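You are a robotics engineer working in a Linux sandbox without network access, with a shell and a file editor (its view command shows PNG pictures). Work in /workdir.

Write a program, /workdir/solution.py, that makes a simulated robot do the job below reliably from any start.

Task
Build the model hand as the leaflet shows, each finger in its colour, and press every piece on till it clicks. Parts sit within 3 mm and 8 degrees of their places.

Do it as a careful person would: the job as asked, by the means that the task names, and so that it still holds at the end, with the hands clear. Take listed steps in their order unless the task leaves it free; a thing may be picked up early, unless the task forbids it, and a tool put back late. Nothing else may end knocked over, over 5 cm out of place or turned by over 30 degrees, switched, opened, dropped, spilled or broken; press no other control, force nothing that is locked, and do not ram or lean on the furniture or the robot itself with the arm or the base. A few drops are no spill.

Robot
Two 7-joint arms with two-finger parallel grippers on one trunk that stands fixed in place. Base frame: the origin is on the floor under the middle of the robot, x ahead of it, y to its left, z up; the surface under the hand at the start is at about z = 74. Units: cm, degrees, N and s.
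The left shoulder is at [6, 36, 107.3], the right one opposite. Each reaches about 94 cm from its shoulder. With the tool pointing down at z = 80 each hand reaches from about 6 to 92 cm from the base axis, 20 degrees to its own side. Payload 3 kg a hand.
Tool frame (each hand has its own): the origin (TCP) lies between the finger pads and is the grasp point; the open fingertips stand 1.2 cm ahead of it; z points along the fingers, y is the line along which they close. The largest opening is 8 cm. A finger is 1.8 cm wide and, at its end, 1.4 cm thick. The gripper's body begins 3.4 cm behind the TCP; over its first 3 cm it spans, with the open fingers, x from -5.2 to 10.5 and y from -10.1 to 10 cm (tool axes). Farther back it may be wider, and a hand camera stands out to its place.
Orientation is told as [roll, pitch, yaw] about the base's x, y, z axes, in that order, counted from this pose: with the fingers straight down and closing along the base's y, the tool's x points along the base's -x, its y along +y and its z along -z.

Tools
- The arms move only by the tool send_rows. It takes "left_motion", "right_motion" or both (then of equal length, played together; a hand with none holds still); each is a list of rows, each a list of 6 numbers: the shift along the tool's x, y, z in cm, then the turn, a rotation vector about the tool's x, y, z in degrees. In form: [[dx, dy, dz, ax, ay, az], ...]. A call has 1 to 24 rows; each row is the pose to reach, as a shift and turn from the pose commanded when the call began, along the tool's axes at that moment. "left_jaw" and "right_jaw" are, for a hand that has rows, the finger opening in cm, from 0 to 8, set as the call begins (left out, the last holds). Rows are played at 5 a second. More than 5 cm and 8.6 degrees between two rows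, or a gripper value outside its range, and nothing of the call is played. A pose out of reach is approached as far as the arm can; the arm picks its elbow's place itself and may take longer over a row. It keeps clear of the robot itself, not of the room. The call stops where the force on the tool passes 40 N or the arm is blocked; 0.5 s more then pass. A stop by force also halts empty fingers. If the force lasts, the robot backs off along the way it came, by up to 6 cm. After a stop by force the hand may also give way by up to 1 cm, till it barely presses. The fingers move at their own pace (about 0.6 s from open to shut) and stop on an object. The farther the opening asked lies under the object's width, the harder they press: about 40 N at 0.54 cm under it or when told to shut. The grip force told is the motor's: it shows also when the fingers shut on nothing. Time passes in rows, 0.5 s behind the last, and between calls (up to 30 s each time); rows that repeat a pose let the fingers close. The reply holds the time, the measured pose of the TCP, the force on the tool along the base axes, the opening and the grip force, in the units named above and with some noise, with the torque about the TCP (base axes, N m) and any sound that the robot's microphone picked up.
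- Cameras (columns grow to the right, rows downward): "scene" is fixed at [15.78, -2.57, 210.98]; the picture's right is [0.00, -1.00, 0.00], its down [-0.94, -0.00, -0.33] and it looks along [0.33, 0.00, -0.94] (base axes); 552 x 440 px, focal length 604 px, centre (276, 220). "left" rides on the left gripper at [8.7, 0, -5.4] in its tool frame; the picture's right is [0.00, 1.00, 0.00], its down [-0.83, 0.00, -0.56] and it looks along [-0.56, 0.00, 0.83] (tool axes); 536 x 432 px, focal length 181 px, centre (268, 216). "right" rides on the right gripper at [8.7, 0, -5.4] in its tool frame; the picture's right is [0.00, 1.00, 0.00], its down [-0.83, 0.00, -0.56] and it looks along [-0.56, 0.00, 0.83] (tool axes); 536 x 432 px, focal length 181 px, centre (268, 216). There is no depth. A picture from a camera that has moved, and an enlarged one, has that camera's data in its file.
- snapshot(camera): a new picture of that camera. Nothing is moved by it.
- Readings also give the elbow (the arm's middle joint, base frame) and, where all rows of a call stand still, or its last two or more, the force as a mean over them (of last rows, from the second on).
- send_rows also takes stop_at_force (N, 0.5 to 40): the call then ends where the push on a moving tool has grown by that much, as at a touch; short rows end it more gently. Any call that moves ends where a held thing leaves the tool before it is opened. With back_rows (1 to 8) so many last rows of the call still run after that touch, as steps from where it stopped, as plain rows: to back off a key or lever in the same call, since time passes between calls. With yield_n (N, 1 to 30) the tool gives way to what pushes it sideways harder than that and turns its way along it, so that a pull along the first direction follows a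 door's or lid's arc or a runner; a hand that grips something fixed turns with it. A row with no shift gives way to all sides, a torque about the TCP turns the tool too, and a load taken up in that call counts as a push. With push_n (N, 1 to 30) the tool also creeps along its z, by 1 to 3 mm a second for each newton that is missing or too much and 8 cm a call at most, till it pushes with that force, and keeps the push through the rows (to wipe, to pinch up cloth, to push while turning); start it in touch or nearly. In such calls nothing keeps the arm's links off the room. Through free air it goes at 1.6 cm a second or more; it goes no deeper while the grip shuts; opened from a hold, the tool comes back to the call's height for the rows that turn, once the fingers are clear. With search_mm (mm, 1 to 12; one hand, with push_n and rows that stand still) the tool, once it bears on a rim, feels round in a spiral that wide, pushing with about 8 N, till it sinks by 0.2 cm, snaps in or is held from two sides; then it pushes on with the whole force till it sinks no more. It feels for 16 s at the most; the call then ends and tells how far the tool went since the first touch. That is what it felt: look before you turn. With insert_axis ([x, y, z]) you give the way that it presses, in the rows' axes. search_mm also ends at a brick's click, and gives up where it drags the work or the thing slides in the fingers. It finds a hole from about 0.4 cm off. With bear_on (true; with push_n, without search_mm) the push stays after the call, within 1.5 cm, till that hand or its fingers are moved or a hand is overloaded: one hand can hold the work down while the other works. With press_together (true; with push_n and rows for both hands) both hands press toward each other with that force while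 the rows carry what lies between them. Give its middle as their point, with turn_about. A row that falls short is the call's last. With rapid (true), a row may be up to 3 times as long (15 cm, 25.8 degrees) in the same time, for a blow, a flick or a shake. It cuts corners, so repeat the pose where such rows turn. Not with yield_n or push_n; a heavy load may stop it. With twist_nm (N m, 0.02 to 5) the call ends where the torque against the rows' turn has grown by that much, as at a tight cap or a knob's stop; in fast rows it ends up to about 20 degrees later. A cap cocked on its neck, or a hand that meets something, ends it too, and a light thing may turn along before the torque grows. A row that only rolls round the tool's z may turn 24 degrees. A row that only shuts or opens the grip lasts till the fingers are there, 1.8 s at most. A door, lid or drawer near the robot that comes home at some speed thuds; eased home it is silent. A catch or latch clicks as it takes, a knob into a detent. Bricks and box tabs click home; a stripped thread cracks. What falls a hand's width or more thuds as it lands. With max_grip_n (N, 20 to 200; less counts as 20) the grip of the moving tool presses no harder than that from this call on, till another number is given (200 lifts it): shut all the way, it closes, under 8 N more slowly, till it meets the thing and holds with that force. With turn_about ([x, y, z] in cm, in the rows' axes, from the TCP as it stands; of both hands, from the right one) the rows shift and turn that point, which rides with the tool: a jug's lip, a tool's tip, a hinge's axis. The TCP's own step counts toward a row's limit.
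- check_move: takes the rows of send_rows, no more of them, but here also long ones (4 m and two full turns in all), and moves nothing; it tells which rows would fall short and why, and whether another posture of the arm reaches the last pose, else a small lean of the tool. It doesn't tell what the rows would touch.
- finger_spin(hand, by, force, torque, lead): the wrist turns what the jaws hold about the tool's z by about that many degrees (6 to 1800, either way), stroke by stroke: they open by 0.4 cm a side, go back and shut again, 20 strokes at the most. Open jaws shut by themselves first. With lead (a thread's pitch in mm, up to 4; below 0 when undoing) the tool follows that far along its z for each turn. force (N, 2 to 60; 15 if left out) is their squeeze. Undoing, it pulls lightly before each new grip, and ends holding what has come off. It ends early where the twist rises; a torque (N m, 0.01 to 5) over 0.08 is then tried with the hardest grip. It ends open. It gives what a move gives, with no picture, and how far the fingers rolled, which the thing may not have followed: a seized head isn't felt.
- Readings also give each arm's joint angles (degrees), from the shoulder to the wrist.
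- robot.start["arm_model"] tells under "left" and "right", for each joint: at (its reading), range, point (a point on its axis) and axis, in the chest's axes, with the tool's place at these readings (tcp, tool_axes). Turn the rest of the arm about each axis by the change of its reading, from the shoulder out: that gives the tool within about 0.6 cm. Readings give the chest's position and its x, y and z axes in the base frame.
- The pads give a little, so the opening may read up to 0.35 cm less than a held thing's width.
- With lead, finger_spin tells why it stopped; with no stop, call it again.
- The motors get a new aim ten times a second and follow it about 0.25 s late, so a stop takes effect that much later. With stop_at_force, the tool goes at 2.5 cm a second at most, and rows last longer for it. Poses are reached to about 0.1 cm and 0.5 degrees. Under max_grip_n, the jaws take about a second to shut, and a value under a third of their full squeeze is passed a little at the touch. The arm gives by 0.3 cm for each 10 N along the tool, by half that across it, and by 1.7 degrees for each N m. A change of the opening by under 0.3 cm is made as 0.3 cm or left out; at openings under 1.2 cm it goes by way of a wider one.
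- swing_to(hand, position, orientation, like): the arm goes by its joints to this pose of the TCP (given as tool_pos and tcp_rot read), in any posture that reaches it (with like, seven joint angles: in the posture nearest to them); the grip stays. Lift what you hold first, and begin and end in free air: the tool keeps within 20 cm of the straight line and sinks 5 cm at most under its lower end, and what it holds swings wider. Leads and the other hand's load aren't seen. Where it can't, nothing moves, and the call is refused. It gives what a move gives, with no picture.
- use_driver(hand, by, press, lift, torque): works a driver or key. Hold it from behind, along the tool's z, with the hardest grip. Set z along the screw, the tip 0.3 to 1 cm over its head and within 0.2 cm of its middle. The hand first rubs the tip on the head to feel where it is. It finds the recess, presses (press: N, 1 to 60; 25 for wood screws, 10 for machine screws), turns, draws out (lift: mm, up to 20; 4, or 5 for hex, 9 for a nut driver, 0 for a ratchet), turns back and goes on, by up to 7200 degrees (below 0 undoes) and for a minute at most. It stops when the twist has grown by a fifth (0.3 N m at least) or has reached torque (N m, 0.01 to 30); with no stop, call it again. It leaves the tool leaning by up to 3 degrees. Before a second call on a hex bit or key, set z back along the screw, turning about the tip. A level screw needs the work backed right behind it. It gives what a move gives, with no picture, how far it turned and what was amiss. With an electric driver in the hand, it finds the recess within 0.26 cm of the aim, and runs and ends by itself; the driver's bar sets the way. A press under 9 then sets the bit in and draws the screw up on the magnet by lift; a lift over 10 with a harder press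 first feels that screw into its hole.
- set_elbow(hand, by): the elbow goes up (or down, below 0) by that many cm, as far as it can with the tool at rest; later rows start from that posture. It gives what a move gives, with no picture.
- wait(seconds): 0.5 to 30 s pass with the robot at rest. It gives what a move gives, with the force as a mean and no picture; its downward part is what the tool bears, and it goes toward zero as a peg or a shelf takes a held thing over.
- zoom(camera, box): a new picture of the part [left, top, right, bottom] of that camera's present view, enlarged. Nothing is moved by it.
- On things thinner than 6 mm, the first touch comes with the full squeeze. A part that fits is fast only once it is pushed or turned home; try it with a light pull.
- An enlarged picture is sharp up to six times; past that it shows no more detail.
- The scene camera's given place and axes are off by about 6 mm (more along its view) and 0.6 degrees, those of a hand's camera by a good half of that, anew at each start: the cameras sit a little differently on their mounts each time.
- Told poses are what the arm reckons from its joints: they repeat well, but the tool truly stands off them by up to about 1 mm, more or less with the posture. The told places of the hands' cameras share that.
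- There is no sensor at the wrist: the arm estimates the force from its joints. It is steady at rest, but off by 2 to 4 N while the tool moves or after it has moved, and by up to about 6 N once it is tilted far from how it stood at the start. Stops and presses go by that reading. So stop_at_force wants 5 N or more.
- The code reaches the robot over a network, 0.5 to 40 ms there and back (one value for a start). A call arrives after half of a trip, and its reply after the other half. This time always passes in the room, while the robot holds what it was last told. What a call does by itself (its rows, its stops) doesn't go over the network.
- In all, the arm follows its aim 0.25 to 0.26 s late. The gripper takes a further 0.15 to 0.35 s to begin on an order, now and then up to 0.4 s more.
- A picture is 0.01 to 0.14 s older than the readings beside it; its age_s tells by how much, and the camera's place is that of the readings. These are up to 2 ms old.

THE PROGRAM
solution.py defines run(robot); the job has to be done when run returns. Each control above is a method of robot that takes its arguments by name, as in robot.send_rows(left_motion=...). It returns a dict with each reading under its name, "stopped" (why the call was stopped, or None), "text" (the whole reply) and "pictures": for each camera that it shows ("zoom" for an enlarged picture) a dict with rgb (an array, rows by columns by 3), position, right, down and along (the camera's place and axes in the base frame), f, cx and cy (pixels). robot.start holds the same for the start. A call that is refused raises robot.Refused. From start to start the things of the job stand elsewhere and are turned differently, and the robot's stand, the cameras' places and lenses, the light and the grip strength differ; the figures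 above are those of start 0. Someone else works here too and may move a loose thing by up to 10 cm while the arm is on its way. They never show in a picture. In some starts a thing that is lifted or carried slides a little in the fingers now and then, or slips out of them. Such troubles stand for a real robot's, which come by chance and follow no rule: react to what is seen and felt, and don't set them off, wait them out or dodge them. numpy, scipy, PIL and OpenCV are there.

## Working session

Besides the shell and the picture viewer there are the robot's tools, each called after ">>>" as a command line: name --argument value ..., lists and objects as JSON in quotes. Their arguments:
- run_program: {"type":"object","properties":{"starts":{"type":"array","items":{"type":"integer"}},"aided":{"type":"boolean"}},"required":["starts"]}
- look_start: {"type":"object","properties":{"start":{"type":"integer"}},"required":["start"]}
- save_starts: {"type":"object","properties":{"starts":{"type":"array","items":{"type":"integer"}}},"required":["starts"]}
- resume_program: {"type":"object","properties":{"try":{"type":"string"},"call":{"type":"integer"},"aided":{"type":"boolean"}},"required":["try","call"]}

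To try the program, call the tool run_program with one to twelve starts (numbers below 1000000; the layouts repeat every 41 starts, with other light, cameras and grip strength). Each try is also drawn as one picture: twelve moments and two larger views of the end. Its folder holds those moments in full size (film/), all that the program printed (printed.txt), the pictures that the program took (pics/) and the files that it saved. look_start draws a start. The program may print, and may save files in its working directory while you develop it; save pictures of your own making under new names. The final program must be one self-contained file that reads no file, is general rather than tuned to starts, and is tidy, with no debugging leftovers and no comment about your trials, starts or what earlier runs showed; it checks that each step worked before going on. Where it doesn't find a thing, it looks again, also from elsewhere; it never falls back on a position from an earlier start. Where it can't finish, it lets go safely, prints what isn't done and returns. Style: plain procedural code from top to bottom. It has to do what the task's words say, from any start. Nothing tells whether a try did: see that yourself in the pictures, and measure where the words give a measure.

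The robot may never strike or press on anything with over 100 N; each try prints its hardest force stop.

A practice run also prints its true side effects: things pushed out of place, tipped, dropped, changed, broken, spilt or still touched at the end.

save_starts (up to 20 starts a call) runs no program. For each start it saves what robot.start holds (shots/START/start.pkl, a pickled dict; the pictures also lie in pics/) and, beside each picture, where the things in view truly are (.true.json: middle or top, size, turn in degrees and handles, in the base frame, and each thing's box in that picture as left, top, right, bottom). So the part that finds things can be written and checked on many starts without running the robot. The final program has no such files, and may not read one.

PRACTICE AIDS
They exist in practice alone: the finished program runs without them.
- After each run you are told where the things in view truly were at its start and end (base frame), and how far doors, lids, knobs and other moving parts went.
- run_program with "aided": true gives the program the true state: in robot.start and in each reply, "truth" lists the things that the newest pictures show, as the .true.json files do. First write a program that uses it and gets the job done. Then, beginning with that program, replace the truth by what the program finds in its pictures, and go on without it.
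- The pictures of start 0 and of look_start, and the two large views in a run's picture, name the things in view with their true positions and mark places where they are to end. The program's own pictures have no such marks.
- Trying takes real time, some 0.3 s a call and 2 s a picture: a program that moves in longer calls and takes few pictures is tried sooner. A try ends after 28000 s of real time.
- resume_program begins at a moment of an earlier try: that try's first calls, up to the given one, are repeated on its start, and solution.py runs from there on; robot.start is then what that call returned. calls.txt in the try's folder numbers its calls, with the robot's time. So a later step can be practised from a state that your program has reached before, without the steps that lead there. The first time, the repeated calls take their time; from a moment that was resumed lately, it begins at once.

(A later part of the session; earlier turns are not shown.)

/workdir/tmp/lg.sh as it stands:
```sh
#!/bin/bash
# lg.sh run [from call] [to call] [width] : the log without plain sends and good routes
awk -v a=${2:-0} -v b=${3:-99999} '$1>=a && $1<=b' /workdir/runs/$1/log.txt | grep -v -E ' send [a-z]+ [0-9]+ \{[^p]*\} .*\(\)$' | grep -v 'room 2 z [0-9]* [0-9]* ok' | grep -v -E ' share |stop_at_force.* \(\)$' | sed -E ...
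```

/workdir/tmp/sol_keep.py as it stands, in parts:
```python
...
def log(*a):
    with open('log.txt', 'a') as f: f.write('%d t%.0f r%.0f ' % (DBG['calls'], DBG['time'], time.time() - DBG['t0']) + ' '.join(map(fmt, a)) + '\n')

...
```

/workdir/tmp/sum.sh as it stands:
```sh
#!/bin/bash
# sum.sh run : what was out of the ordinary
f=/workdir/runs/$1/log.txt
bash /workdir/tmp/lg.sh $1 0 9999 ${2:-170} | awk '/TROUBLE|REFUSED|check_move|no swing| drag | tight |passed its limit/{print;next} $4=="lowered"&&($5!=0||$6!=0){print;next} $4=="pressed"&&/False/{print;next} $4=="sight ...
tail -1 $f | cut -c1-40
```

```bash
cd /workdir; for s in 660 678 689; do echo == $s; bash tmp/sum.sh 052_start$s 200; done; grep -h LEANS runs/052_*/log.txt | cut -c1-330
```

```text
== 660
93 t138 r276 lowered 0 1 [0.03 -0.19 1.32]
95 t142 r283 lowered 0 -1 [-0.05 0.15 0.05]
153 t240 r421 sight 0.29 [0. 0.11 0.02] [0. 0. 0.] ((stand [48.19 6.15 77.82] 0 0 err [0.09 0.15 0.02] 0.00 0))
223 t327 r557 sight 0.29 [0.05 -0.07 -0.04] [-0. 0.01 0.01] ((stand [48.1 5.99 77.76] 0 0 err [0.1 -0.01 -0.04] 0.00 0))
228 t332 r569 grip (orange knuckle) 0.47 16 [0.19 0. -0.23] [-0. 2.16 -0.01] ((ok [44.77 5.91 92.84] 238 2 err [0.07 -0.09 -0.06] -128.00 3))
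285 t419 r701 plan (green knuckle) 419.30 (right (-161 -35) 3.88)
310 t456 r759 lowered 0 1 [0.03 -0.24 0.9 ]
312 t460 r766 lowered 0 -1 [-0.05 0.12 0.18]
328 t479 r801 plan (blue knuckle) 516.05 (right (-152 -24) 5.45)
418 t608 r995 plan (yellow middle) 335.07 (left (179 -24) 5.01)
459 t658 r1051 sight 0.19 [-0. 0.13 0. ] [0. -0.04 0.01] ((stand [48.26 6.12 77.8 ] 0 0 err [0.26 0.12 0. ] 0.00 0))
626 t899 r1439 sight 0.34 [0. -0.08 -0.02] [-0. -0.04 0. ] ((stand [48.12 5.87 77.79] 0 0 err [0.12 -0.13 -0.01] 0.00 0))
771 t1102 r1788 send right 9 {} [ 54.03 
== 678
41 t53 r108 TROUBLE stand it slipped out of the fingers
119 t150 r298 lowered 0 1 [0.01 0.15 1.25]
121 t153 r304 lowered 0 -1 [-0.04 -0.06 1.19]
123 t156 r309 lowered 1 0 [0.21 0.02 1.38]
125 t160 r317 lowered -1 0 [-0.12 0.04 0.14]
178 t231 r416 sight 0.24 [-0. -0.03 -0.03] [-0. -0.03 -0. ] ((stand [48.26 -4.11 77.77] 0 0 err [0.06 -0.11 -0.03] 0.00 0))
236 t327 r553 sight 0.35 [0. 0.14 0.04] [-0. 0.03 -0.01] ((stand [48.14 -3.96 77.84] 0 0 err [-0.06 0.04 0.04] 0.00 0))
454 t620 r996 sight 0.32 [0. 0.02 0.02] [-0. 0.01 0.02] ((stand [48.15 -4.1 77.82] 0 0 err [-0.05 -0.1 0.02] 0.00 0))
613 t827 r1326 TROUBLE (orange tip) it slipped out of the fingers
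660 t874 r1410 grip (orange tip) 0.57 16 [-0.08 0. -0.14] [-0. -1.89 -0. ] ((ot [44.29 -4.01 97.74] 105 2 err [-0.01 -0.01 0.04] 104.00 2))
726 t965 r1571 TROUBLE (green tip) it slipped out of the fingers
934 t1214 r1977 send right 7 {} [ 54.01 
== 689
89 t130 r224 lowered 0 1 [0.02 -0.14 1.18]
91 t134 r234 lowered 0 -1 [-0.04 0.06 0.05]
141 t195 r334 sight 0.29 [-0. 0.06 -0.01] [-0. 0. -0.] ((stand [48.04 -7.92 77.79] 0 0 err [0.04 0.08 -0.01] 0.00 0))
212 t298 r489 sight 0.36 [0.2 0.09 0.11] [-0. -0. -0.] ((stand [48.11 -7.91 77.91] 0 0 err [0.11 0.09 0.11] 0.00 0))
234 t327 r542 plan (yellow knuckle) 334.20 (right (-39 -35) 4.65)
257 t362 r607 pressed (yellow knuckle) (180 55) [0.06 0.04 0.32] False
271 t376 r639 pressed (yellow knuckle) (180 55) [0.04 0.06 0.4 ] False
272 t377 r641 TROUBLE (yellow knuckle) it doesn't click home
462 t632 r1040 sight 0.39 [0.01 0.03 0.03] [0. -0.03 -0. ] ((stand [47.88 -8.03 77.84] 0 0 err [-0.02 -0.03 0.04] 0.00 0))
496 t670 r1111 sight 0.21 [0. 0.05 0.03] [0. 0.01 0.02] ((stand [47.87 -7.98 77.83] 0 0 err [-0.03 0.02 0.03] 0.00 0))
632 t871 r1404 sight 0.24 [-0. -0.03 0.04] [-0. 0.01 -0.01] ((stand [47.88 -8.02 77.84] 0 0 err [-0.02 -0.02 0.04] 0.00 0))
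668 t923 r1507 sight 0.21 [-0. -0.08 0.16] [0. -0.03 -0.03] ((stand [47.9 -8.11 77.96] 0 0 err [0. -0.11 0.16] 0.00 0))
721 t989 r1649 inspected (blue tip) 0.00 False ()
721 t989 r1649 TROUBLE (blue tip) it is not where it was seen
789 t1060 r1786 send right 7 {} [ 53.95 
771 t1013 r1708 LEANS ([ 0.18 -0.01] [0.08 0.04] [ 0.09 -0.02] [ 0.06 -0.04]) true (([0.05 0.04 0.  ] [0.05 0.08 0.05] [ 0.05  0.02 -0.  ] [0.05 0.06 0.  ]) (48.10 -2.20 77.80) -1.00)
748 t1071 r1748 LEANS ([ 0.22 -0.13] [ 0.13 -0.03] [ 0.13 -0.07] [ 0.1  -0.03]) true (([ 0.15 -0.2   0.  ] [ 0.15 -0.1   0.05] [ 0.05 -0.1  -0.  ] [0.05 0.   0.  ]) (48.00 6.00 77.80) 0.00)
769 t1100 r1786 LEANS ([-0.05 -0.01] [ 0.13 -0.03] [ 0.14 -0.06] [ 0.12 -0.07]) true (([-0.05 -0.1   0.  ] [ 0.15 -0.1   0.05] [ 0.05 -0.1  -0.  ] [0.05 0.   0.  ]) (48.00 6.00 77.80) 0.00)
739 t1041 r1751 LEANS ([ 0.08 -0.11] [0.01 0.07] [ 0.09 -0.  ] [ 0.05 -0.04]) true (([ 0.05 -0.1   0.  ] [0.05 0.   0.05] [ 0.05 -0.1  -0.  ] [ 0.05 -0.1   0.  ]) (47.80 0.00 77.80) 0.00)
737 t1036 r1687 LEANS ([ 0.13 -0.01] [0.09 0.02] [0.1  0.13] [0.1  0.03]) true (([0.05 0.   0.  ] [0.05 0.   0.05] [ 0.05  0.   -0.  ] [ 0.05 -0.1   0.  ]) (42.90 -5.90 77.80) 0.00)
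861 t1127 r1853 LEANS ([0.03 0.05] [0.1  0.09] [ 0.07 -0.05] [-0.11  0.23]) true (([-0.05  0.1   0.  ] [0.05 0.1  0.05] [-0.05 -0.1  -0.  ] [0.05 0.   0.  ]) (48.20 -4.00 77.80) 0.00)
885 t1156 r1901 LEANS ([-0.01  0.06] [0.09 0.09] [ 0.06 -0.06] [-0.02  0.24]) true (([-0.05  0.1   0.  ] [0.05 0.1  0.05] [-0.05  0.   -0.  ] [0.05 0.1  0.  ]) (48.20 -4.00 77.80) 0.00)
909 t1185 r1944 LEANS ([0.02 0.03] [0.09 0.09] [ 0.06 -0.04] [-0.12  0.22]) true (([-0.05  0.1   0.  ] [0.05 0.1  0.05] [-0.05  0.   -0.  ] [ 0.05 -0.1   0.  ]) (48.20 -4.00 77.80) 0.00)
932 t1212 r1975 LEANS ([0.01 0.08] [0.1 0.1] [ 0.05 -0.04] [ 0.12 -0.16]) true (([-0.05  0.1   0.  ] [0.05 0.1  0.05] [-0.05  0.   -0.  ] [ 0.15 -0.3   0.  ]) (48.20 -4.00 77.80) 0.00)
838 t1078 r1812 LEANS ([0.06 0.12] [ 0.11 -0.17] [ 0.05 -0.06] [0.04 0.07]) true (([0.05 0.   0.  ] [ 0.05 -0.1   0.05] [-0.05  0.   -0.  ] [0.05 0.   0.  ]) (48.10 -6.10 77.80) 0.00)
733 t1000 r1687 LEANS ([0.05 0.03] [0.03 0.03] [ 0.11 -0.  ] [0.06 0.01]) true (([-0.05  0.    0.  ] [-0.05  0.    0.05] [ 0.05  0.   -0.  ] [ 0.05 -0.1   0.  ]) (47.80 -4.10 77.80) 0.00)
932 t1183 r1980 LEANS ([0.06 0.03] [ 0.07 -0.12] [ 0.12 -0.09] [ 0.08 -0.03]) true (([0.05 0.   0.  ] [ 0.05 -0.1   0.05] [ 0.05 -0.1  -0.  ] [ 0.05 -0.1   0.  ]) (48.00 -10.10 77.80) 0.00)
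787 t1058 r1784 LEANS ([ 0.14 -0.09] [0.06 0.09] [ 0.12 -0.04] [ 0.11 -0.07]) true (([0.05 0.   0.  ] [0.05 0.1  0.05] [ 0.05  0.   -0.  ] [0.05 0.   0.  ]) (47.90 -8.00 77.80) 0.00)
759 t1104 r1802 LEANS ([0.05 0.02] [0.1  0.05] [0.1  0.03] [ 0.08 -0.01]) true (([ 0.05 -0.06  0.  ] [ 0.05 -0.02  0.05] [ 0.05  0.02 -0.  ] [ 0.05 -0.04  0.  ]) (47.80 -9.90 77.80) -1.00)
677 t897 r1563 LEANS ([0.1  0.13] [0.11 0.01] [ 0.11 -0.02] [0.08 0.  ]) true (([0.05 0.   0.  ] [0.05 0.   0.05] [ 0.05  0.   -0.  ] [0.05 0.1  0.  ]) (43.00 -10.10 77.80) 0.00)
```

```bash
cd /workdir; sed -n '/^14[0-9] \|^15[0-9] \|^16[0-9] /p' runs/052_start664/log.txt | sed -E 's/ +/ /g' | cut -c1-300 | head -70; grep -n -i "limit\|passed\|blocked" runs/052_start660/log.txt | cut -c1-500; ls runs/052_start664
```

```text
140 t198 r338 send left 8 {push_n:22 insert_axis:(-0.95 -0.00 0.32)} [40.55 -4.25 89.02] off [0.48 0.32] 1.81 [ 91 20 -26 138 -102 56 -22] (heard: snap)
140 t198 r338 pressed (red tip) (-180 -72) [-0.03 -0.01 -0.01] True
141 t200 r342 send left 1 {left_jaw:3.11} [40.53 -4.22 89.03] off [0.04 0.1 ] 3.11 [ 91 20 -26 138 -102 56 -22] ()
142 t201 r344 send left 3 {} [40.56 -4.24 93.35] off [0.68 0.61] 3.11 [ 90 12 -27 140 -101 57 -29] ()
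142 t201 r344 STEP 13
142 t201 r345 plan (orange knuckle) 296.30 (left (129 -45) 4.65)
142 t201 r345 route right roll 11 room 2 z 92 1 ok
144 t204 r348 send right 7 {} [ 54. -34.08 107.06] off [0.1 0.3] 7.99 [ 7 -11 -5 131 -1 60 -107] ()
144 t204 r348 route left roll -52 room -0.30 z 123 1 [ 147 -58 -128 110 -114 4 -127]
144 t204 r348 route left roll 308 room -0.30 z 123 1 [ 92 -20 -58 124 -32 22 113]
144 t204 r349 detour left 1.50
144 t204 r349 swing left 1.50 [63.94 6.56 85.53] ([ 5 10 0 135 0 35 -29] [ 5 10 0 135 0 35 49] [ 25 11 -20 135 6 35 45])
145 t210 r354 send left 24 {} [51.98 20.42 92.6 ] off [0.08 0.33] 3.11 [ 67 -1 -52 151 -38 10 -28] ()
146 t212 r356 send left 10 {} [57.03 31.49 89.57] off [0.05 0.3 ] 3.11 [ 53 15 -48 134 19 37 -42] ()
147 t215 r359 swung [ 5 10 0 135 0 35 -29] [ 6 10 0 135 0 35 -29] ()
148 t217 r361 swung [ 5 10 0 135 0 35 49] [ 8 10 -3 135 1 35 49] ()
149 t218 r363 swung [ 25 11 -20 135 6 35 45] [ 26 11 -20 135 6 35 45] ()
150 t223 r367 send left 22 {} [63.91 6.65 85.59] off [0.11 0.14] 3.11 [ 25 31 4 113 113 15 49] ()
151 t225 r368 send left 1 {left_jaw:8.00} [63.9 6.65 85.6 ] off [0.01 0. ] 7.99 [ 25 31 4 113 113 15 49] ()
152 t225 r371 route left roll 0 room 2 z 83 1 ok
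154 t226 r372 send left 3 {} [67.83 9.73 82.52] off [0.03 0.14] 7.99 [ 22 37 2 108 108 19 50] ()
155 t226 r374 share (0.97)
155 t226 r374 share ()
155 t226 r374 inspected (orange knuckle) 1.00 [ 0.1 19.04] ((ok [66.66 9.07 75.85] 249 90 err [-0.14 -0.03 0.05] -111.00 90))
155 t226 r374 plan (orange knuckle) 229.97 (left (159 -35) 2.65)
156 t228 r376 send left 1 {left_jaw:2.65} [67.82 9.7 82.54] off [0.04 0. ] 2.66 [ 22 37 2 108 108 19 50] ()
156 t228 r376 route left roll 30 room 2 z 82 1 ok
158 t231 r378 send left 9 {} [66.13 9.28 81.54] off [0.05 0.12] 2.66 [ 32 42 0 100 120 -8 69] ()
159 t232 r379 send left 2 {} [66.05 9.33 79.07] off [0.05 0.12] 2.66 [ 37 45 -6 99 124 -4 68] ()
160 t233 r380 send left 3 {stop_at_force:12} [66.11 9.26 76.53] off [0.05 0.4 ] 2.66 [ 41 49 -10 97 128 -2 67] ()
161 t234 r381 send left 1 {left_jaw:0.00} [66.11 9.26 76.52] off [0.01 0. ] 1.81 [ 41 49 -10 97 128 -2 67] ()
161 t234 r381 picked (orange knuckle) 0.05 1.81 1.95
162 t235 r383 send left 2 {} [66.13 9.26 79.58] off [0.06 0. ] 1.81 [ 36 45 -5 98 123 -5 68] ()
162 t235 r383 seat (orange knuckle) 19.05 (-174 55)
162 t235 r383 route left roll 28 room -0.30 z 125 1 [ 2 36 37 95 123 -30 50]
162 t235 r383 route left roll -332 room -0.30 z 125 1 [ 2 36 37 95 123 -30 50]
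162 t235 r383 detour left 1.50
162 t235 r383 swing left 1.50 [45.35 -4.13 91.34] ([ 5 10 0 135 0 35 68] [ 5 10 0 135 0 35 -146] [ 24 11 -19 135 6 35 -151])
163 t238 r388 send left 8 {} [64.1 14.2 86.5] off [0.04 0.15] 1.81 [ -6 43 42 100 116 -30 31] ()
164 t238 r389 REFUSED swing_to it found no way there; nothing moved
164 t238 r389 no swing or way left
164 t238 r389 route left roll 112 room -0.30 z 124 1 ()
164 t238 r389 route left roll -248 room -0.30 z 124 1 ()
165 t239 r391 send left 2 {} [64.1 14.23 89.43] off [0.08 0. ] 1.81 [ -6 40 42 98 124 -32 24] ()
165 t239 r391 route left roll 49 room -0.30 z 124 1 ()
165 t239 r391 route left roll -311 room -0.30 z 124 1 ()
165 t239 r391 detour left 1.50
165 t239 r391 swing left 1.50 [45.35 -4.13 91.34] ([ 5 10 0 135 0 35 24] [ 5 10 0 135 0 35 -146] [ 24 11 -19 135 6 35 -151])
166 t240 r392 send left 2 {} [64.09 14.24 89.42] off [0.02 0. ] 1.81 [ -6 40 42 98 124 -32 24] ()
167 t240 r392 REFUSED swing_to it found no way there; nothing moved
167 t240 r392 TROUBLE (orange knuckle) no way there for the left hand
167 t240 r392 travel:1370 < line_up:1799 < press_on:1863 < add_part:1912 < do_step:1969
167 t240 r393 aside (orange knuckle) ([48.76 21.04 75.64] (89 -35))
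167 t240 r393 route left roll -48 room -0.30 z 123 1 ()
167 t240 r393 route left roll 312 room -0.30 z 123 1 ()
167 t240 r393 detour left 1.50
167 t240 r393 swing left 1.50 [48.76 21.04 75.64] ([ 5 10 0 135 0 35 24] [ 5 10 0 135 0 35 32] [ 14 10 -9 135 3 35 30])
168 t242 r395 send left 2 {} [64.09 14.24 89.42] off [0. 0.] 1.81 [ -6 40 42 98 124 -32 24] ()
169 t242 r396 REFUSED swing_to it found no way there; nothing moved
169 t242 r396 no swing or way left
169 t242 r396 route left roll 112 room -0.30 z 124 1 ()
169 t242 r396 route left roll -248 room -0.30 z 124 1 ()
365:294 t436 r715 send right 3 {stop_at_force:12} [ 87.32 -22.52  75.56] off [0.17 0.19] 3.88 [   0   69   12   72   -8    6 -191] (stops so far: 1, the hardest at 40 N stopped in row 3 (right hand): the force on the tool passed its limit at 40 N (the readings are from after the stop); the commanded pose is now the measured one)
c01.pkl
c02.pkl
c03.pkl
c04.pkl
calls.txt
film
film.png
first.pkl
k025_survey.pkl
k032_inspect.pkl
k053_inspect.pkl
k064_stand.pkl
k068_grip.pkl
k068_stand.pkl
k083_inspect.pkl
k096_stand.pkl
k104_grip.pkl
k104_stand.pkl
k122_inspect.pkl
k133_stand.pkl
k137_grip.pkl
k137_stand.pkl
k155_inspect.pkl
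log.txt
pics
printed.txt
solution.py
t167.pkl
t172.pkl
t177.pkl
t180.pkl
t183.pkl
t186.pkl
t189.pkl
t192.pkl
t195.pkl
t198.pkl
```

```bash
cd /workdir; cat dev/p4_plan.py
```

```text
# ---------------------------------------------------------------- reach and room

# The arm: from each joint's frame to the next, the joints' ranges, and the part of these that plans keep to.
LINKS = [shift(), turn(x=-90), shift(y=-31.6) @ turn(x=90), shift(8.25) @ turn(x=90),
         shift(-8.25, 38.4) @ turn(x=-90), turn(x=90) @ turn(z=180), shift(8.8) @ turn(x=90) @ turn(z=180)]
RANGES = np.array([(-164, 164), (-99, 99), (-164, 164), (6, 174), (-164, 164), (-33, 179), (-209, 119)])
EASY = np.array([(-60, 90), (-93, 93), (-70, 70), (12, 168), (-135, 135), (-10, 173), (-197, 107)])
# Postures, all but the last joint, with the tool upright over the arm's own side of the table: low and high.
HOMES = [(5, 10, 0, 135, 0, 35), (5, -10, 0, 130, 0, 60)]
NEVER = (np.inf, None)
REGRIP = 200


def spare_of(joints, ranges):
    return np.minimum(joints - ranges[:, 0], ranges[:, 1] - joints).min(-1)


def strain_of(joints):
    """How awkward a posture is: twisted, stretched, folded, with the elbow far out, or near the end of a range."""
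    elbow_out = -31.6 * np.sin(np.radians(joints[..., :2])).prod(-1)
    return (abs(joints - (15, 0, 0, 0, 0, 0, 0)) @ (0.2, 0, 0.4, 0, 0.1, 0, 0) + 3 * np.maximum(0, elbow_out - 6)
            + 4 * np.maximum(0, abs(joints[..., 3] - 102) - 47) + 4 * np.maximum(0, 16 - spare_of(joints, EASY)))


def forward(arm, joints):
    """The tool's pose at these joint angles, and each joint's place and axis."""
    T, points, axes = shift(*arm['shoulder']), [], []
    side = arm['side']
    for link, angle, sign in zip(LINKS, joints, -np.array([side, -1, side, 1, side, 1, side])):
        T = T @ link @ turn(z=sign * angle)
        points.append(T[:3, 3])
        axes.append(sign * T[:3, 2])
    return T @ shift(z=20.7), np.array(points), np.array(axes)


def track(arm, joints, poses):
    """The postures that rows through these poses lead to, as the arm moves its joints the least.
    They end where it can't follow."""
    postures, least = [], min(3, spare_of(joints, RANGES) - 0.5)
    for goal in poses:
        for share in (0.3, 0.5, 1, 1):
            T, points, axes = forward(arm, joints)
            J = np.c_[np.cross(axes, T[:3, 3] - points) / 100, axes]
            error = np.r_[np.degrees(goal - T)[:3, 3] / 100, turn_of(goal @ np.linalg.inv(T))]
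            joints = joints + share * J @ np.linalg.solve(J.T @ J + 1e-5 * np.eye(6), error)
        if spare_of(joints, RANGES) < least or np.linalg.norm(error) > 0.5:
            break
        postures.append(joints)
    return postures


def posture(arm, T):
    """The arm's easiest posture for this tool pose: (strain, joint angles)."""
    mirror = -arm['side']
    q7 = mirror * np.radians(np.arange(*EASY[6], 3))[:, None]
    z6 = T[:3, 2]
    x6 = np.cos(q7) * T[:3, 0] - np.sin(q7) * T[:3, 1]
    y6 = np.sin(q7) * T[:3, 0] + np.cos(q7) * T[:3, 1]
    span = T[:3, 3] - 20.7 * z6 + 8.8 * x6 - arm['shoulder']
    found = []
    with np.errstate(invalid='ignore'):
        bend = ((span ** 2).sum(1, keepdims=True) - 32.66 ** 2 - 39.276 ** 2) / (2 * 32.66 * 39.276)
        q4 = np.radians(26.76) + np.arccos(bend)
        across = 8.25 * np.cos(q4) - 31.6 * np.sin(q4) - 8.25
        along = 8.25 * np.sin(q4) + 31.6 * np.cos(q4) + 38.4
        a, b = span @ z6[:, None], -(span * x6).sum(1, keepdims=True)
        for branch in (1, -1):
            q6 = (np.arctan2(b, a) + branch * np.arccos(along / np.hypot(a, b)) + np.pi / 2) % (2 * np.pi) - np.pi / 2
            z4 = np.cos(q6) * z6 - np.sin(q6) * x6
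            x4 = (span - along * z4) / across
            y4 = np.cross(z4, x4)
            q5 = np.arctan2(-(y6 * x4).sum(1), (y6 * y4).sum(1))
            z3, x3 = np.cos(q4) * z4 - np.sin(q4) * x4, np.sin(q4) * z4 + np.cos(q4) * x4
            for lean in (1, -1):
                q1, q3 = np.arctan2(lean * z3[:, 1], lean * z3[:, 0]), np.arctan2(lean * y4[:, 2], -lean * x3[:, 2])
                q2 = lean * np.arccos(z3[:, 2])
                found.append(np.c_[mirror * q1, q2, mirror * q3, q4, mirror * q5, q6, mirror * q7])
        found = np.degrees(np.vstack(found))
        found = found[spare_of(found, EASY) > 0]
    return (strain_of(found).min(), found[strain_of(found).argmin()]) if len(found) else NEVER


def limbs_at(arm, joints):
    """The middles of balls that cover the elbow, the wrist and the forearm, which bulges to one side of the wrist."""
    T, points, axes = forward(arm, joints)
    forearm = np.linspace(points[3], points[4], 9)
    bulge = forearm[4:] - arm['side'] * np.outer((2.5, 4.5, 6, 7, 7.5), axes[5])
    elbow = [points[3] + 4 * axes[3], points[3] - 4 * axes[3]]
    return np.vstack([forearm, bulge, *elbow, apply(T, [(0, 0, -23.5), (0, 0, -19)])])


def surface(parts, step):
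    """Points spread over the faces of these convex parts."""
    points = []
    for part in parts:
        for a, b, c in part[ConvexHull(part).simplices]:
            count = int(max(map(np.linalg.norm, (b - a, c - b, a - c))) / step * 1.5) + 1
            i, j = np.tril_indices(count + 1)
            points.append(a + np.outer(i / count, b - a) + np.outer(j / count, c - b))
    points = np.vstack(parts + points)
    return points[np.unique(np.rint(points / step), axis=0, return_index=True)[1]]


def solids(parts):
    """Each convex part as its corners and the planes of its faces."""
    return [(part, np.unique(ConvexHull(part).equations.round(4), axis=0)) for part in parts]


CLOUDS = {name: surface(parts, 0.25 if name in PIECES else 1.5 if name == 'leaflet' else 0.4)
          for name, parts in SHAPES.items()}
GRIPPER_CLOUD = surface(GRIPPER_BODY + finger_shape(8), 1.0)
BODY = solids(GRIPPER_BODY)
BALL = 6 * Rotation.create_group('I').apply(unit((1, 2, 3)))


def rest_pose(hand):
    return tool_pose((54, 34 * SIDE[hand], 107), -110 * SIDE[hand])


def camera_at(eye, yaw, slant):
    """The tool pose that has the camera at eye, looking along yaw and by slant off straight down."""
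    return tool_pose(eye, yaw, slant - 34.2) @ shift(*-MOUNT[:3, 3])


def gripper_cloud(T, name=None, grip=None):
    """Points on a gripper at this pose and on what it holds."""
    return np.vstack([apply(T, GRIPPER_CLOUD)] + ([apply(T @ grip, CLOUDS[name])] if name else []))


def obstacles(job, hand, without=()):
    """Points on the things that this hand must keep off, and on the other hand at rest."""
    cloud = np.vstack([apply(T, CLOUDS[name]) for name, T in job['things'].items() if name not in without]
                      + [gripper_cloud(rest_pose(OTHER[hand]))])
    return cloud[cloud[:, 2] > TABLE + 0.1]


def clearance(cloud, T, bodies, enough=3.0):
    """The least distance from the points to these solids at the pose T."""
    corners = apply(T, np.vstack([part for part, _ in bodies]))
    near = cloud[cloud[:, 2] > corners[:, 2].min() - enough]
    near = near[((near > corners.min(0) - enough) & (near < corners.max(0) + enough)).all(1)]
    local = (near - T[:3, 3]) @ T[:3, :3]
    for part, faces in bodies:
        close = local[((local > part.min(0) - enough) & (local < part.max(0) + enough)).all(1)]
        enough = (close @ faces[:, :3].T + faces[:, 3]).max(1).min(initial=enough)
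    return enough


def limb_room(job, hand, joints, cloud):
    """The room round the arm in this posture, less what its rough shape may be off by.
    It also keeps out of the other arm's resting place."""
    limbs = limbs_at(job[hand], joints)
    high = cloud[cloud[:, 2] > limbs[:, 2].min() - 11][::5]
    return min(cdist(high, limbs).min(initial=np.inf), limbs[:, 2].min() - TABLE,
               job['edges']['left'] - limbs[:, 1].max() - 1,
               cdist(job[OTHER[hand]]['resting'], limbs).min() - 6) - 7.5


def body_room(job, T, cloud):
    """The room round the gripper's body."""
    corners = apply(T, np.vstack(GRIPPER_BODY))
    return min(clearance(cloud, T, BODY) - 0.4, corners[:, 2].min() - TABLE - 0.4,
               job['edges']['left'] - corners[:, 1].max() - 2)


def effort(job, hand, T, cloud, fingers, beat=np.inf):
    """The arm's strain at this tool pose plus a charge for little room; inf if it can't be done or can't beat that."""
    strain, joints = posture(job[hand], T)
    if strain >= beat or posture(job[hand], raised(T, 5))[1] is None:
        return np.inf
    tips = lowest(T, [part for part, _ in fingers])
    room = min(clearance(cloud[cloud[:, 2] > tips - 0.08], T, fingers, 1.0), body_room(job, T, cloud),
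               limb_room(job, hand, joints, cloud))
    return strain + 150 * max(0, 1 - room / 0.8) ** 2 + 300 * (room < 0.05) if room > -0.15 else np.inf


# ---------------------------------------------------------------- choosing grips

# Charges for a grip on a piece: by its angle off square, the tool's pitch, and how far it is off the best spot.
SKEWS = {0: 0, 15: 38, 30: 75, 45: 450, 60: 400, 75: 110, 90: 80}
PITCHES = {-45: 0, -35: 4, -24: 8, 0: 18, 20: 26, -52: 400, -40: 400, -30: 400, -12: 400}
ASIDES = {0: 0, -0.5: 35, 0.5: 35, -1: 400, 1: 400}


def seatable(name, grip, leeway=0.0):
    """Whether a part held in this pose (in the tool frame) can be pressed home; leeway (cm) widens the limits."""
    tcp = np.linalg.inv(grip)[:3, 3]
    lean = np.degrees(np.arccos(np.clip(-grip[2, 2], -1, 1))) - 50 * leeway
    if name == 'palm':
        return abs(grip[1, 1]) > 0.98 and lean < 32 and abs(tcp[0]) < 1.8 + 3 * leeway and tcp[2] > 4.5
    return (abs(grip[1, 2]) < 0.1 and lean < 72 and 0.9 - leeway < tcp[2] < PIECES[name][1] + 0.3 + leeway
            and np.hypot(*tcp[:2]) < 1.25 + leeway)


def plan_watch(job, hand, name, T):
    """Where this hand's camera looks along the closing line of the other, as that seats a part at the pose T.
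    Gives (effort, pose)."""
    point = apply(places(job['site'])[name], (0, 0, 2.3))
    eye = point + 27 * T[:3, 1] * np.sign(T[1, 1]) * SIDE[hand] + 4 * T[:3, 2] * (1, 1, 0)
    eye[2] += 4 if name in PIECES else 16
    poses = {off: camera_at(eye, heading(point - eye) + off, 62 if abs(off) <= 12 else 76)
             for off in range(-36, 37, 12)}
    return min(((1.5 * abs(off) + posture(job[hand], pose)[0], pose) for off, pose in poses.items()), key=rating)


def plan_seat(job, hand, name, grip, like=None):
    """The easiest tool pose, if possible like a given one, that has the held part in its place: (effort, pose)."""
    if not seatable(name, grip, 0.2):
        return NEVER
    model = places(job['site'])
    earlier = dict(itertools.takewhile(lambda part: part[0] != name, model.items()))
    cloud = obstacles(with_things(job, earlier), hand, [name, 'model'])
    cloud = cloud[cloud[:, 2] > TABLE + 2.5]
    width = 2.4 if name == 'palm' else 1.85 * PIECES[name][0]
    fingers = solids(finger_shape(width + 1.3, 0.65))
    best = NEVER
    spin = heading((np.linalg.inv(grip))[:3, 1]) - 90
    for yaw in [spin] if name == 'palm' else sorted(range(-180, 180, 6), key=lambda yaw: abs(wrap(2 * yaw))):
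        T = model[name] @ turn(z=yaw - spin) @ np.linalg.inv(grip)
        charge = abs(wrap(2 * (yaw - spin * (name == 'palm')))) / 4 if like is None else 4 * apart(T, like)[1]
        cost = charge + effort(job, hand, T, cloud, fingers, best[0] - charge)
        if cost < best[0]:
            best = min(best, (cost + max(0, plan_watch(job, OTHER[hand], name, T)[0] - 40), T), key=rating)
    return best


def from_above(point, yaw, pitch):
    """Tool poses with the pads' middle over this point and the fingertips just above the table or a board.
    Each comes with the depth of its bite."""
    T = tool_pose(point, yaw, pitch) @ shift(z=-0.3)
    T = raised(T, TABLE + 0.15 - lowest(T, finger_shape(0)))
    bites = {level: point[2] - TABLE - level for level in (0, 0.9, 1.8, 3.2)}
    return [(raised(T, level), bite) for level, bite in bites.items() if 0.55 < bite < 2.1]


def piece_grips(name, pose, most):
    """Ways to take a piece, across it, askew or by its ends: (charge, tool pose), with charges up to the most."""
    _, length, peg_radius = PIECES[name]
    standing = pose[2, 2] > 0.9
    for way, pitch, aside in itertools.product(range(0, 360, 15), PITCHES, ASIDES):
        askew, yaw = 0 if standing else abs(wrap(2 * way)) // 2, heading(pose[:3, 2]) + way
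        charge = SKEWS[askew] + PITCHES[pitch] + ASIDES[aside]
        if charge < most and (askew < 45 or abs(aside) < 1):
            overall = length + PEG * bool(peg_radius) * (askew > 45)
            centre = np.clip(length - PEG, 1.4, 2.2) if askew == 0 else overall / 2
            for T, bite in from_above(apply(pose, (0, 0, centre)) + apply(turn(z=yaw), (aside, 0, 0)), yaw, pitch):
                yield charge + 80 * max(0, 0.75 - bite), T
                if charge + 400 < most:
                    yield charge + 400, raised(T, bite - 0.55)


def palm_grips(pose):
    """Ways to take the palm: by its faces if it stands, by the thumb if it lies."""
    if pose[2, 2] > 0.7:
        spots = [(0, 6.7), (-1.5, 6.7), (1.5, 6.7), (0, 7.2), (-3.6, 6.7), (3.6, 6.2)]
        for (x, z), yaw, pitch in itertools.product(spots, (0, 180), range(-60, 61, 15)):
            for askew in (0, -15, 15, -30, 30) if abs(x) > 3 else (0,):
                charge = 10 * abs(x) + abs(pitch) / 2 + 30 * abs(z - 6.7) + 5 * abs(askew)
                yield charge, pose @ tool_pose((x, 0, z), yaw + askew, pitch)
    else:
        along = heading(pose[:3, :3] @ (np.cos(np.radians(25)), 0, -np.sin(np.radians(25))))
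        for yaw in (along, along + 180):
            for pitch, out in itertools.product((0, 20, -20, -35, -45), (0, 0.35)):
                for T, bite in from_above(apply(pose, (-7.25 - out, 0, 3.4)), yaw, pitch):
                    yield abs(pitch) / 2 + 60 * out + 100 * max(0, 1.1 - bite), T


def stand_grips(pose):
    for yaw in (0, 180):
        for pitch in (0, -15, 15, -30):
            yield abs(pitch), pose @ tool_pose((0, 0, 5.2), yaw, pitch)


def plan_grip(job, name, hands, most=400):
    """The best way to take a part, among those charged less than the most: (effort, {hand, tool, opening, width}).
    Reaching across the model is charged, and so is a grip from which the part can't be seated."""
    pose = job['things'][name]
    own = apply(pose, CLOUDS[name])
    ways = piece_grips(name, pose, most) if name in PIECES else {'stand': stand_grips, 'palm': palm_grips}[name](pose)
    ways = [(charge, name == 'stand' or seatable(name, np.linalg.inv(T) @ pose), T) for charge, T in ways]
    ways = sorted(((charge + REGRIP * (not direct), direct, T) for charge, direct, T in ways), key=rating)
    best = NEVER
    hands = [hand for hand in hands if SIDE[hand] * pose[1, 3] > -18]
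    for hand in sorted(hands, key=lambda hand: -SIDE[hand] * pose[1, 3]):
        others = obstacles(job, hand, [name])
        across = 3 * max(0, SIDE[hand] * (job['site'] - pose)[1, 3]) if job['built'] else 0
        for charge, direct, T in ways:
            if charge >= min(most, best[0] - across - 10):
                break
            charge += across + 150 * sum(hand == tried['hand'] and np.all(np.less(apart(T, tried['tool']), (1.2, 20)))
                                         for tried in job['failed'])
            local = apply(np.linalg.inv(T), own)
            between = (abs(local[:, 0]) < 1.2) & (abs(local[:, 1]) < 3) & (local[:, 2] < 1.3)
            width = np.ptp(local[between, 1])
            centre = local[between, 1].min() + width / 2
            T = T @ shift(y=centre)
            beside = own[abs(local[:, 1] - centre) > width / 2 + 0.4]
            for spare in (0.7, 0.35) if clearance(own, T, BODY) > 0.4 else ():
                fingers = solids(finger_shape(width + 2 * spare, spare))
                cost = charge + 120 * (0.7 - spare) + effort(job, hand, T, others, fingers, best[0] - charge)
                if cost < best[0] and clearance(beside, T, fingers) > 0.08:
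                    if direct and name != 'stand':
                        seating = plan_seat(job, hand, name, np.linalg.inv(T) @ pose)[0]
                        cost += np.interp(seating, (40, 90, 140), (0, 50, REGRIP + 20))
                    if cost < best[0]:
                        best = cost, {'hand': hand, 'tool': T, 'opening': width + 2 * spare, 'width': width}
    return best


def with_things(job, things):
    """The job as it would be with these things at these poses."""
    return dict(job, things={**job['things'], **things})


def plan_site(job, hand, grip):
    """Where to build: the thumb toward the robot, away from other things, and far enough from the table's edge
    that a piece which slips stays on the table. Gives (effort, pose)."""
    cloud = obstacles(job, hand, ['stand'])
    fixed = obstacles(job, hand, ['stand', *PIECES])
    base, fingers = solids(STAND_BASE), solids(finger_shape(5))
    loose = np.array([middle(name, T)[:2] for name, T in job['things'].items() if name in PIECES or name == 'palm'])
    best = NEVER
    for x, y in np.mgrid[39:53, -10:11:2].reshape(2, -1).T:
        site = shift(x, y, TABLE)
        beyond = np.linalg.norm(np.maximum(abs(loose - (x, y)) - (7, 5), 0), axis=1)
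        cost = 3 * abs(x - 48) + 2 * abs(y) + (np.maximum(0, 10 - beyond) ** 2).sum()
        cost += 100 * (clearance(cloud, site, base) < 1) + 50 * max(0, job['edges']['near'] + 21 - x)
        if cost < best[0] and x - 9 > job['edges']['near'] and clearance(fixed, site, base) > 1:
            best = min(best, (cost + effort(job, hand, site @ np.linalg.inv(grip), fixed, fingers), site), key=rating)
    return best


def plan_aside(job, hand):
    """The tool pose that lays the held part on a free spot from which it is easily taken again: (effort, pose)."""
    name, grip = job[hand]['load'], job[hand]['grip']
    if name == 'stand':
        return 0, job['site'] @ np.linalg.inv(grip)
    up = grip[:3, 2]
    if name == 'palm' and abs(grip[1, 1]) < 0.7:
        up = -np.sign(grip[2, 1]) * grip[:3, 1]
    elif name in PIECES and up[2] > -0.85:
        up = apply(turn(y=-np.clip(np.degrees(np.arctan(up[2] / (up[0] + 1e-9))), -20, 45)), (0, 0, -1))
    level = turning(up, (0, 0, 1))
    level = turn(z=-heading((level @ grip)[:3, 2 if name in PIECES else 0])) @ level
    level = shift(*-middle(name, level @ grip)[:2]) @ level
    level = raised(level, TABLE - min(lowest(level @ grip, SHAPES[name]), lowest(level, finger_shape(0)) - 0.1))
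    future = with_things(job, {'model': job['site']})
    cloud, fingers = obstacles(future, hand), solids(finger_shape(job[hand]['gap'] + 1.4))
    spots = np.mgrid[job['edges']['near'] + 9:72:3, 2:42:3].reshape(2, -1).T * (1, SIDE[hand])
    room = cKDTree(cloud[cloud[:, 2] < TABLE + 25, :2]).query(spots)[0] - (3 if name in PIECES else 7)
    cramped = np.maximum(0, 45 - np.linalg.norm(spots - job[hand]['shoulder'][:2], axis=1))
    charges = 10 * np.maximum(0, 6 - room) + 4 * cramped + np.linalg.norm(spots - (56, 20 * SIDE[hand]), axis=1)
    best, tried = NEVER, 0
    for k in [k for k in np.argsort(charges) if room[k] > 0.5]:
        inward = heading(job[hand]['shoulder'][:2] - spots[k])
        for extra in (0, 35, -35, 70, -70):
            T = shift(*spots[k]) @ turn(z=inward + extra) @ level
            cost = charges[k] + effort(job, hand, T, cloud, fingers, best[0] - charges[k])
            if cost + 10 < best[0]:
                again = plan_grip(with_things(future, {name: T @ grip}), name, [hand], REGRIP)[0]
                best, tried = min(best, (cost + min(again, 500), T), key=rating), tried + 1
        if best[0] < charges[k] + 80 or tried > 40:
            break
    return best


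def plan_slide(job, hand, centre):
    """Offsets, a step apart, that take the lying palm round the other things to where it can be gripped.
    If it starts close to something, they end once it is clear of that."""
    pose, shoulder = job['things']['palm'], job[hand]['shoulder']
    rest_of = {name: T for name, T in job['things'].items() if name != 'palm'}
    heights = np.where(open_table(job['edges'], rest_of['leaflet']), np.minimum(height_map(rest_of) - TABLE, 3), 3)
    offsets = np.dstack([*np.mgrid[-22:23, -22:23], np.zeros((45, 45))])
    points = offsets[:, :, None] + apply(pose, CLOUDS['palm'][::4])
    close = heights_at(ndimage.binary_dilation(heights > 0.2, iterations=5), points).mean(2)
    reach, thumb_reach = (np.linalg.norm((offsets + point - shoulder)[..., :2], axis=2)
                          for point in (centre, apply(pose, (-7, 0, 3))))
    toll = 1 + 200 * close + 2000 * heights_at(heights, points).mean(2) + 99 * (reach > max(82, reach[22, 22] + 0.5))
    costs = np.where(offsets.any(2), np.inf, 0)
    for _ in range(40):
        costs = np.minimum(costs, ndimage.minimum_filter(costs, 3) + toll)
    charges = np.where((offsets % 3).any(2) | (costs == 0), np.inf, costs + 4 * np.maximum(0, thumb_reach - 72))
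    best = NEVER
    for cell in sorted(np.ndindex(45, 45), key=charges.__getitem__):
        if charges[cell] + 50 < best[0]:
            grip = plan_grip(with_things(job, {'palm': shift(*offsets[cell]) @ pose}), 'palm', [hand])[0]
            best = min(best, (charges[cell] + min(1600, grip) / 4, cell), key=rating)
    path = [best[1]]
    while costs[path[0]]:
        steps = np.linalg.norm(offsets - offsets[path[0]], axis=2)
        path.insert(0, np.unravel_index(np.where(steps < 1.5, costs + steps / 100, np.inf).argmin(), costs.shape))
    clear = [k for k, cell in enumerate(path) if close[cell] == 0]
    count = clear[0] + 3 if clear and close[path[0]] > 0.02 else 23
    log('slide', best[0], offsets[best[1]], len(path), count, [round(toll[c]) for c in path])  # dbg
    return [offsets[cell] for cell in path[:min(23, count)]]


def plan_drag(job, hand):
    """Tool poses, a row apart, in which the shut fingertips slide the lying palm."""
    pose, shoulder = job['things']['palm'], job[hand]['shoulder']
    centre = apply(pose, PALM_MIDDLE + (0.7, 1.2 * np.sign(pose[2, 1]), 0))
    path = plan_slide(job, hand, centre)
    cloud, fingers, best = obstacles(job, hand, ['palm']), solids(finger_shape(0)), NEVER
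    for inward, extra, pitch in itertools.product((0, 1.5, 2.7), (0, -20, 20), (-15, -30, -45, -55)):
        spot = centre + inward * unit((shoulder - centre) * (1, 1, 0))
        T = tool_pose(spot, heading(shoulder - centre) + extra, pitch) @ shift(0.9, 0, -1.2)
        cost = 15 * inward + max(effort(job, hand, shift(*offset) @ T, cloud, fingers, best[0])
                                 for offset in path[::3] + path[-1:])
        best = min(best, (cost, [shift(*offset) @ T for offset in path]), key=rating)
    return best[1]


def plan_handover(job, giver):
    """Tool poses in the air for the giver and the taker of the palm, the easiest first."""
    taker, grip = OTHER[giver], job[giver]['grip']
    clouds = {hand: obstacles(job, hand) for hand in SIDE}
    clouds = {hand: cloud[cloud[:, 2] < TABLE + 35] for hand, cloud in clouds.items()}
    flat = turn(x=-90 * np.sign(grip[2, 1])) @ shift(*-PALM_MIDDLE)
    fingers, found = solids(finger_shape(6)), []
    takes = [tool_pose((x, 0, 6.9), yaw, pitch)
             for x, lean in ((0.5, 20), (1.5, 28)) for yaw, pitch in ((180, lean), (0, -lean))]
    takes = [T for T in takes if clearance(gripper_cloud(np.linalg.inv(grip)), T, BODY + fingers) > 0.8][:2]
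    for x, y, lean, yaw in itertools.product((50, 60), (-10, 0, 10), (0, 25, 50), range(0, 360, 15)):
        pose = shift(x, y, 101) @ turn(x=-SIDE[giver] * lean) @ turn(z=yaw) @ flat
        give = pose @ np.linalg.inv(grip)
        give_strain, give_joints = posture(job[giver], give)
        for take in (pose @ T for T in takes if give_strain < 100):
            strain, joints = posture(job[taker], take)
            strain = max(strain, posture(job[taker], take @ shift(z=-7))[0])
            if strain < 100 and cdist(limbs_at(job[taker], joints), limbs_at(job[giver], give_joints)).min() > 20:
                found.append((give_strain + strain, give, take))
    return [(give, take) for _, give, take in sorted(found, key=rating)[:40]
            if effort(job, giver, give, clouds[giver], fingers) < 100
            and effort(job, taker, take, np.vstack([clouds[taker], gripper_cloud(give)]), fingers) < 150]
```

```bash
cd /workdir; cat > tmp/sw.py <<'E'
import glob,re,numpy as np
ok=[];bad=[]
for f in sorted(glob.glob('runs/*/log.txt')):
    last={}; hand=None; target=None
    for l in open(f):
        l=re.sub(r' +',' ',l).replace('[ ','[')
        m=re.search(r' send (left|right) .* off \[.*?\] [\d.]+ \[([-\d ]+)\]',l)
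        if m: last[m[1]]=np.array(m[2].split(),int); continue
        m=re.search(r' swing (left|right) .*?\((\[.*)\)',l)
        if m: hand=m[1]; target=m[2]; continue
        m=re.search(r' swung \[([-\d ]+)\] \[([-\d ]+)\]',l)
        if m and hand in last:
            ok.append((f,hand,last[hand],m[1])); last[hand]=np.array(m[2].split(),int)
        if 'REFUSED swing_to' in l and hand in last: bad.append((f,hand,last[hand],target,l[-60:].strip()))
seen=set()
for b in bad:
    k=(b[0],tuple(b[2]//4))
    if k not in seen: seen.add(k); print(b)
A=np.array([o[2] for o in ok]); print(len(A), A.min(0), A.max(0))
for o in sorted(ok,key=lambda o:o[2][5])[:25]: print(o)
E
python tmp/sw.py | cut -c1-260; bash tmp/lg.sh 052_start660 280 296 300; sed -n '/^29[2-5] /p' runs/052_start660/log.txt | cut -c1-250
```

```text
('runs/050_start641/log.txt', 'left', array([  26,   21,  -28,  138, -115,   -2,  -46]), '[5 10 0 135 0 35 -35] [5 10 0 135 0 35 -159] [16 10 -11 135 3 35 -161]', 'r914 REFUSED swing_to it found no way there; nothing moved')
('runs/051_start641/log.txt', 'left', array([  25,   21,  -27,  137, -117,   -2,  -45]), '[5 10 0 135 0 35 -34] [5 10 0 135 0 35 -159] [16 10 -11 135 3 35 -161]', 'r729 REFUSED swing_to it found no way there; nothing moved')
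('runs/052_start664/log.txt', 'left', array([ -6,  43,  42, 100, 116, -30,  31]), '[5 10 0 135 0 35 68] [5 10 0 135 0 35 -146] [24 11 -19 135 6 35 -151]', 'r389 REFUSED swing_to it found no way there; nothing moved')
('runs/052_start664/log.txt', 'left', array([ -6,  40,  42,  98, 124, -32,  24]), '[5 10 0 135 0 35 24] [5 10 0 135 0 35 -146] [24 11 -19 135 6 35 -151]', 'r392 REFUSED swing_to it found no way there; nothing moved')
('runs/052_start664/log.txt', 'left', array([ -3,  36,  37,  95, 137, -33,  13]), '[5 10 0 135 0 35 13] [5 10 0 135 0 35 32] [14 10 -9 135 3 35 30]', 'r400 REFUSED swing_to it found no way there; nothing moved')
('runs/052_start664/log.txt', 'left', array([ 10,  31,  17,  91, 163, -33,  -8]), '[5 10 0 135 0 35 -8] [5 10 0 135 0 35 32] [14 10 -9 135 3 35 30]', 'r407 REFUSED swing_to it found no way there; nothing moved')
('runs/052_start664/log.txt', 'left', array([  9,  30,  17,  91, 163, -33,  -9]), '[5 10 0 135 0 35 -9] [5 10 0 135 0 35 32] [14 10 -9 135 3 35 30]', 'r415 REFUSED swing_to it found no way there; nothing moved')
('runs/052_start664/log.txt', 'left', array([  8,  29,  18,  92, 163, -33,  -8]), '[5 10 0 135 0 35 -8] [5 10 0 135 0 35 32] [14 10 -9 135 3 35 30]', 'r421 REFUSED swing_to it found no way there; nothing moved')
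('runs/052_start664/log.txt', 'left', array([  8,  27,  18,  93, 163, -33,  -8]), '[5 10 0 135 0 35 -9] [5 10 0 135 0 35 32] [14 10 -9 135 3 35 30]', 'r431 REFUSED swing_to it found no way there; nothing moved')
('runs/052_start664/log.txt', 'left', array([  7,  24,  19,  94, 164, -33,  -9]), '[5 10 0 135 0 35 -9] [5 10 0 135 0 35 32] [14 10 -9 135 3 35 30]', 'r441 REFUSED swing_to it found no way there; nothing moved')
('runs/052_start664/log.txt', 'left', array([  6,  24,  20,  94, 164, -33,  -9]), '[5 10 0 135 0 35 -9] [5 10 0 135 0 35 32] [14 10 -9 135 3 35 30]', 'r447 REFUSED swing_to it found no way there; nothing moved')
('runs/052_start664/log.txt', 'left', array([  6,  22,  20,  95, 164, -33,  -9]), '[5 10 0 135 0 35 -9] [5 10 0 135 0 35 -107] [7 10 -2 135 1 35 -107]', 'r450 REFUSED swing_to it found no way there; nothing moved')
1497 [ -63  -28  -86   70  -78  -27 -200] [ 98  57  74 167 125 107 115]
('runs/048_start533/log.txt', 'left', array([-32,  34,  47, 117, 110, -27,  35]), '5 10 0 135 0 35 55')
('runs/050_start651/log.txt', 'right', array([ 19, -13,   8, 158, 125,  -3,  61]), '5 10 0 135 0 35 61')
('runs/050_start651/log.txt', 'left', array([ 53,  14, -43, 150,  95,   3, -75]), '5 10 0 135 0 35 -87')
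('runs/042_start289/log.txt', 'left', array([ 26,  31, -20, 118,  72,   4, 115]), '5 -10 0 130 0 60 89')
('runs/050_start651/log.txt', 'left', array([ 34,  22, -28, 142, 100,   5, -84]), '5 10 0 135 0 35 -93')
('runs/052_start660/log.txt', 'left', array([-15,  27,  23, 134, -78,   6,  63]), '5 10 0 135 0 35 74')
('runs/052_start692/log.txt', 'right', array([ -9, -28,  39, 167,  88,  10, 106]), '5 10 0 135 0 35 84')
('runs/042_start288/log.txt', 'right', array([ 89,  23, -51, 150, -10,  12,  91]), '5 10 0 135 0 35 90')
('runs/050_start637/log.txt', 'left', array([ -29,   26,   52,  132,  -37,   13, -176]), '5 10 0 135 0 35 -176')
('runs/050_start637/log.txt', 'left', array([ -30,   26,   53,  132,  -38,   13, -175]), '5 10 0 135 0 35 -175')
('runs/050_start637/log.txt', 'left', array([ -29,   26,   52,  132,  -38,   13, -175]), '5 10 0 135 0 35 -175')
('runs/050_start637/log.txt', 'left', array([ -29,   26,   52,  132,  -39,   13, -175]), '5 10 0 135 0 35 -175')
('runs/050_start637/log.txt', 'left', array([ -30,   26,   53,  132,  -38,   14, -175]), '5 10 0 135 0 35 -175')
('runs/038_start223/log.txt', 'right', array([ 98,  -3, -86, 148, -28,  18, -37]), '5 10 0 135 0 35 -36')
('runs/041_start150/log.txt', 'left', array([ -17,   37,   32,  112,  -41,   18, -140]), '5 10 0 135 0 35 -144')
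('runs/041_start127/log.txt', 'left', array([  -9,   25,    8,  135,   48,   21, -118]), '5 10 0 135 0 35 -118')
('runs/047_start519/log.txt', 'left', array([ -20,   32,   33,  118,  -35,   21, -140]), '5 10 0 135 0 35 -145')
('runs/052_start660/log.txt', 'left', array([ -16,   14,   15,  139,   38,   26, -106]), '5 10 0 135 0 35 -113')
('runs/038_start223/log.txt', 'left', array([-34,   9,  44, 141,   0,  27, -55]), '5 10 0 135 0 35 -60')
('runs/041_start138/log.txt', 'left', array([ 48, -22,  -4, 147,  -3,  28, -70]), '5 -10 0 130 0 60 -70')
('runs/047_start504/log.txt', 'left', array([ 69, -15, -49, 155,  33,  29, -98]), '5 10 0 135 0 35 -98')
('runs/038_start228/log.txt', 'left', array([ -52,   25,   58,  118,  -44,   30, -145]), '5 10 0 135 0 35 -121')
('runs/036_start118/log.txt', 'left', array([ 14,  10,  -9, 135,   3,  34, -35]), '5 10 0 135 0 35 -33')
('runs/041_start154/log.txt', 'left', array([  14,   10,   -8,  135,    2,   34, -135]), '5 10 0 135 0 35 -134')
('runs/047_start502/log.txt', 'left', array([  8,  10,  -3, 135,   1,  34, -41]), '57 16 -51 134 21 37 -55')
285 t419 r701 inspected (green knuckle) 1.00 [0.04 0.46] ((gk [87.69 -22.51 74.95] -56 90 err [0.09 -0.01 0.05] -56.00 90))
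285 t419 r701 plan (green knuckle) 419.30 (right (-161 -35) 3.88)
294 t436 r715 send right 3 {stop_at_force:12} [87.32 -22.52 75.56] off [0.17 0.19] 3.88 [0 69 12 72 -8 6 -191] (stops so far: 1, the hardest at 40 N stopped in row 3 (right hand): the force on the tool passed its limit at 40 N (the readings are from after the stop)
295 t437 r716 send right 1 {right_jaw:0.00} [87.31 -22.53 75.56] off [0.01 0.1 ] 1.82 [0 69 12 72 -8 6 -191] (stops so far: 1, the hardest at 40 N)
295 t437 r716 picked (green knuckle) 0.17 1.82 2.48
296 t438 r718 send right 2 {} [87.35 -22.56 78.6 ] off [0.06 0. ] 1.82 [-1 64 13 75 -8 7 -190] (stops so far: 1, the hardest at 40 N)
292 t433 r712 send right 2 {} [ 87.46 -22.55  78.19] off [0.04 0.41] 3.88 [   0   65   12   74   -7    7 -191] ()
293 t434 r713 send right 2 {} [ 87.46 -22.59  78.18] off [0.04 0.44] 3.88 [  -1   65   13   74   -7    8 -192] ()
294 t436 r715 send right 3 {stop_at_force:12} [ 87.32 -22.52  75.56] off [0.17 0.19] 3.88 [   0   69   12   72   -8    6 -191] (stops so far: 1, the hardest at 40 N stopped in row 3 (right hand): the force on the tool passed its limit at 40 N (the re
295 t437 r716 send right 1 {right_jaw:0.00} [ 87.31 -22.53  75.56] off [0.01 0.1 ] 1.82 [   0   69   12   72   -8    6 -191] (stops so far: 1, the hardest at 40 N)
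295 t437 r716 picked (green knuckle) 0.17 1.82 2.48
```

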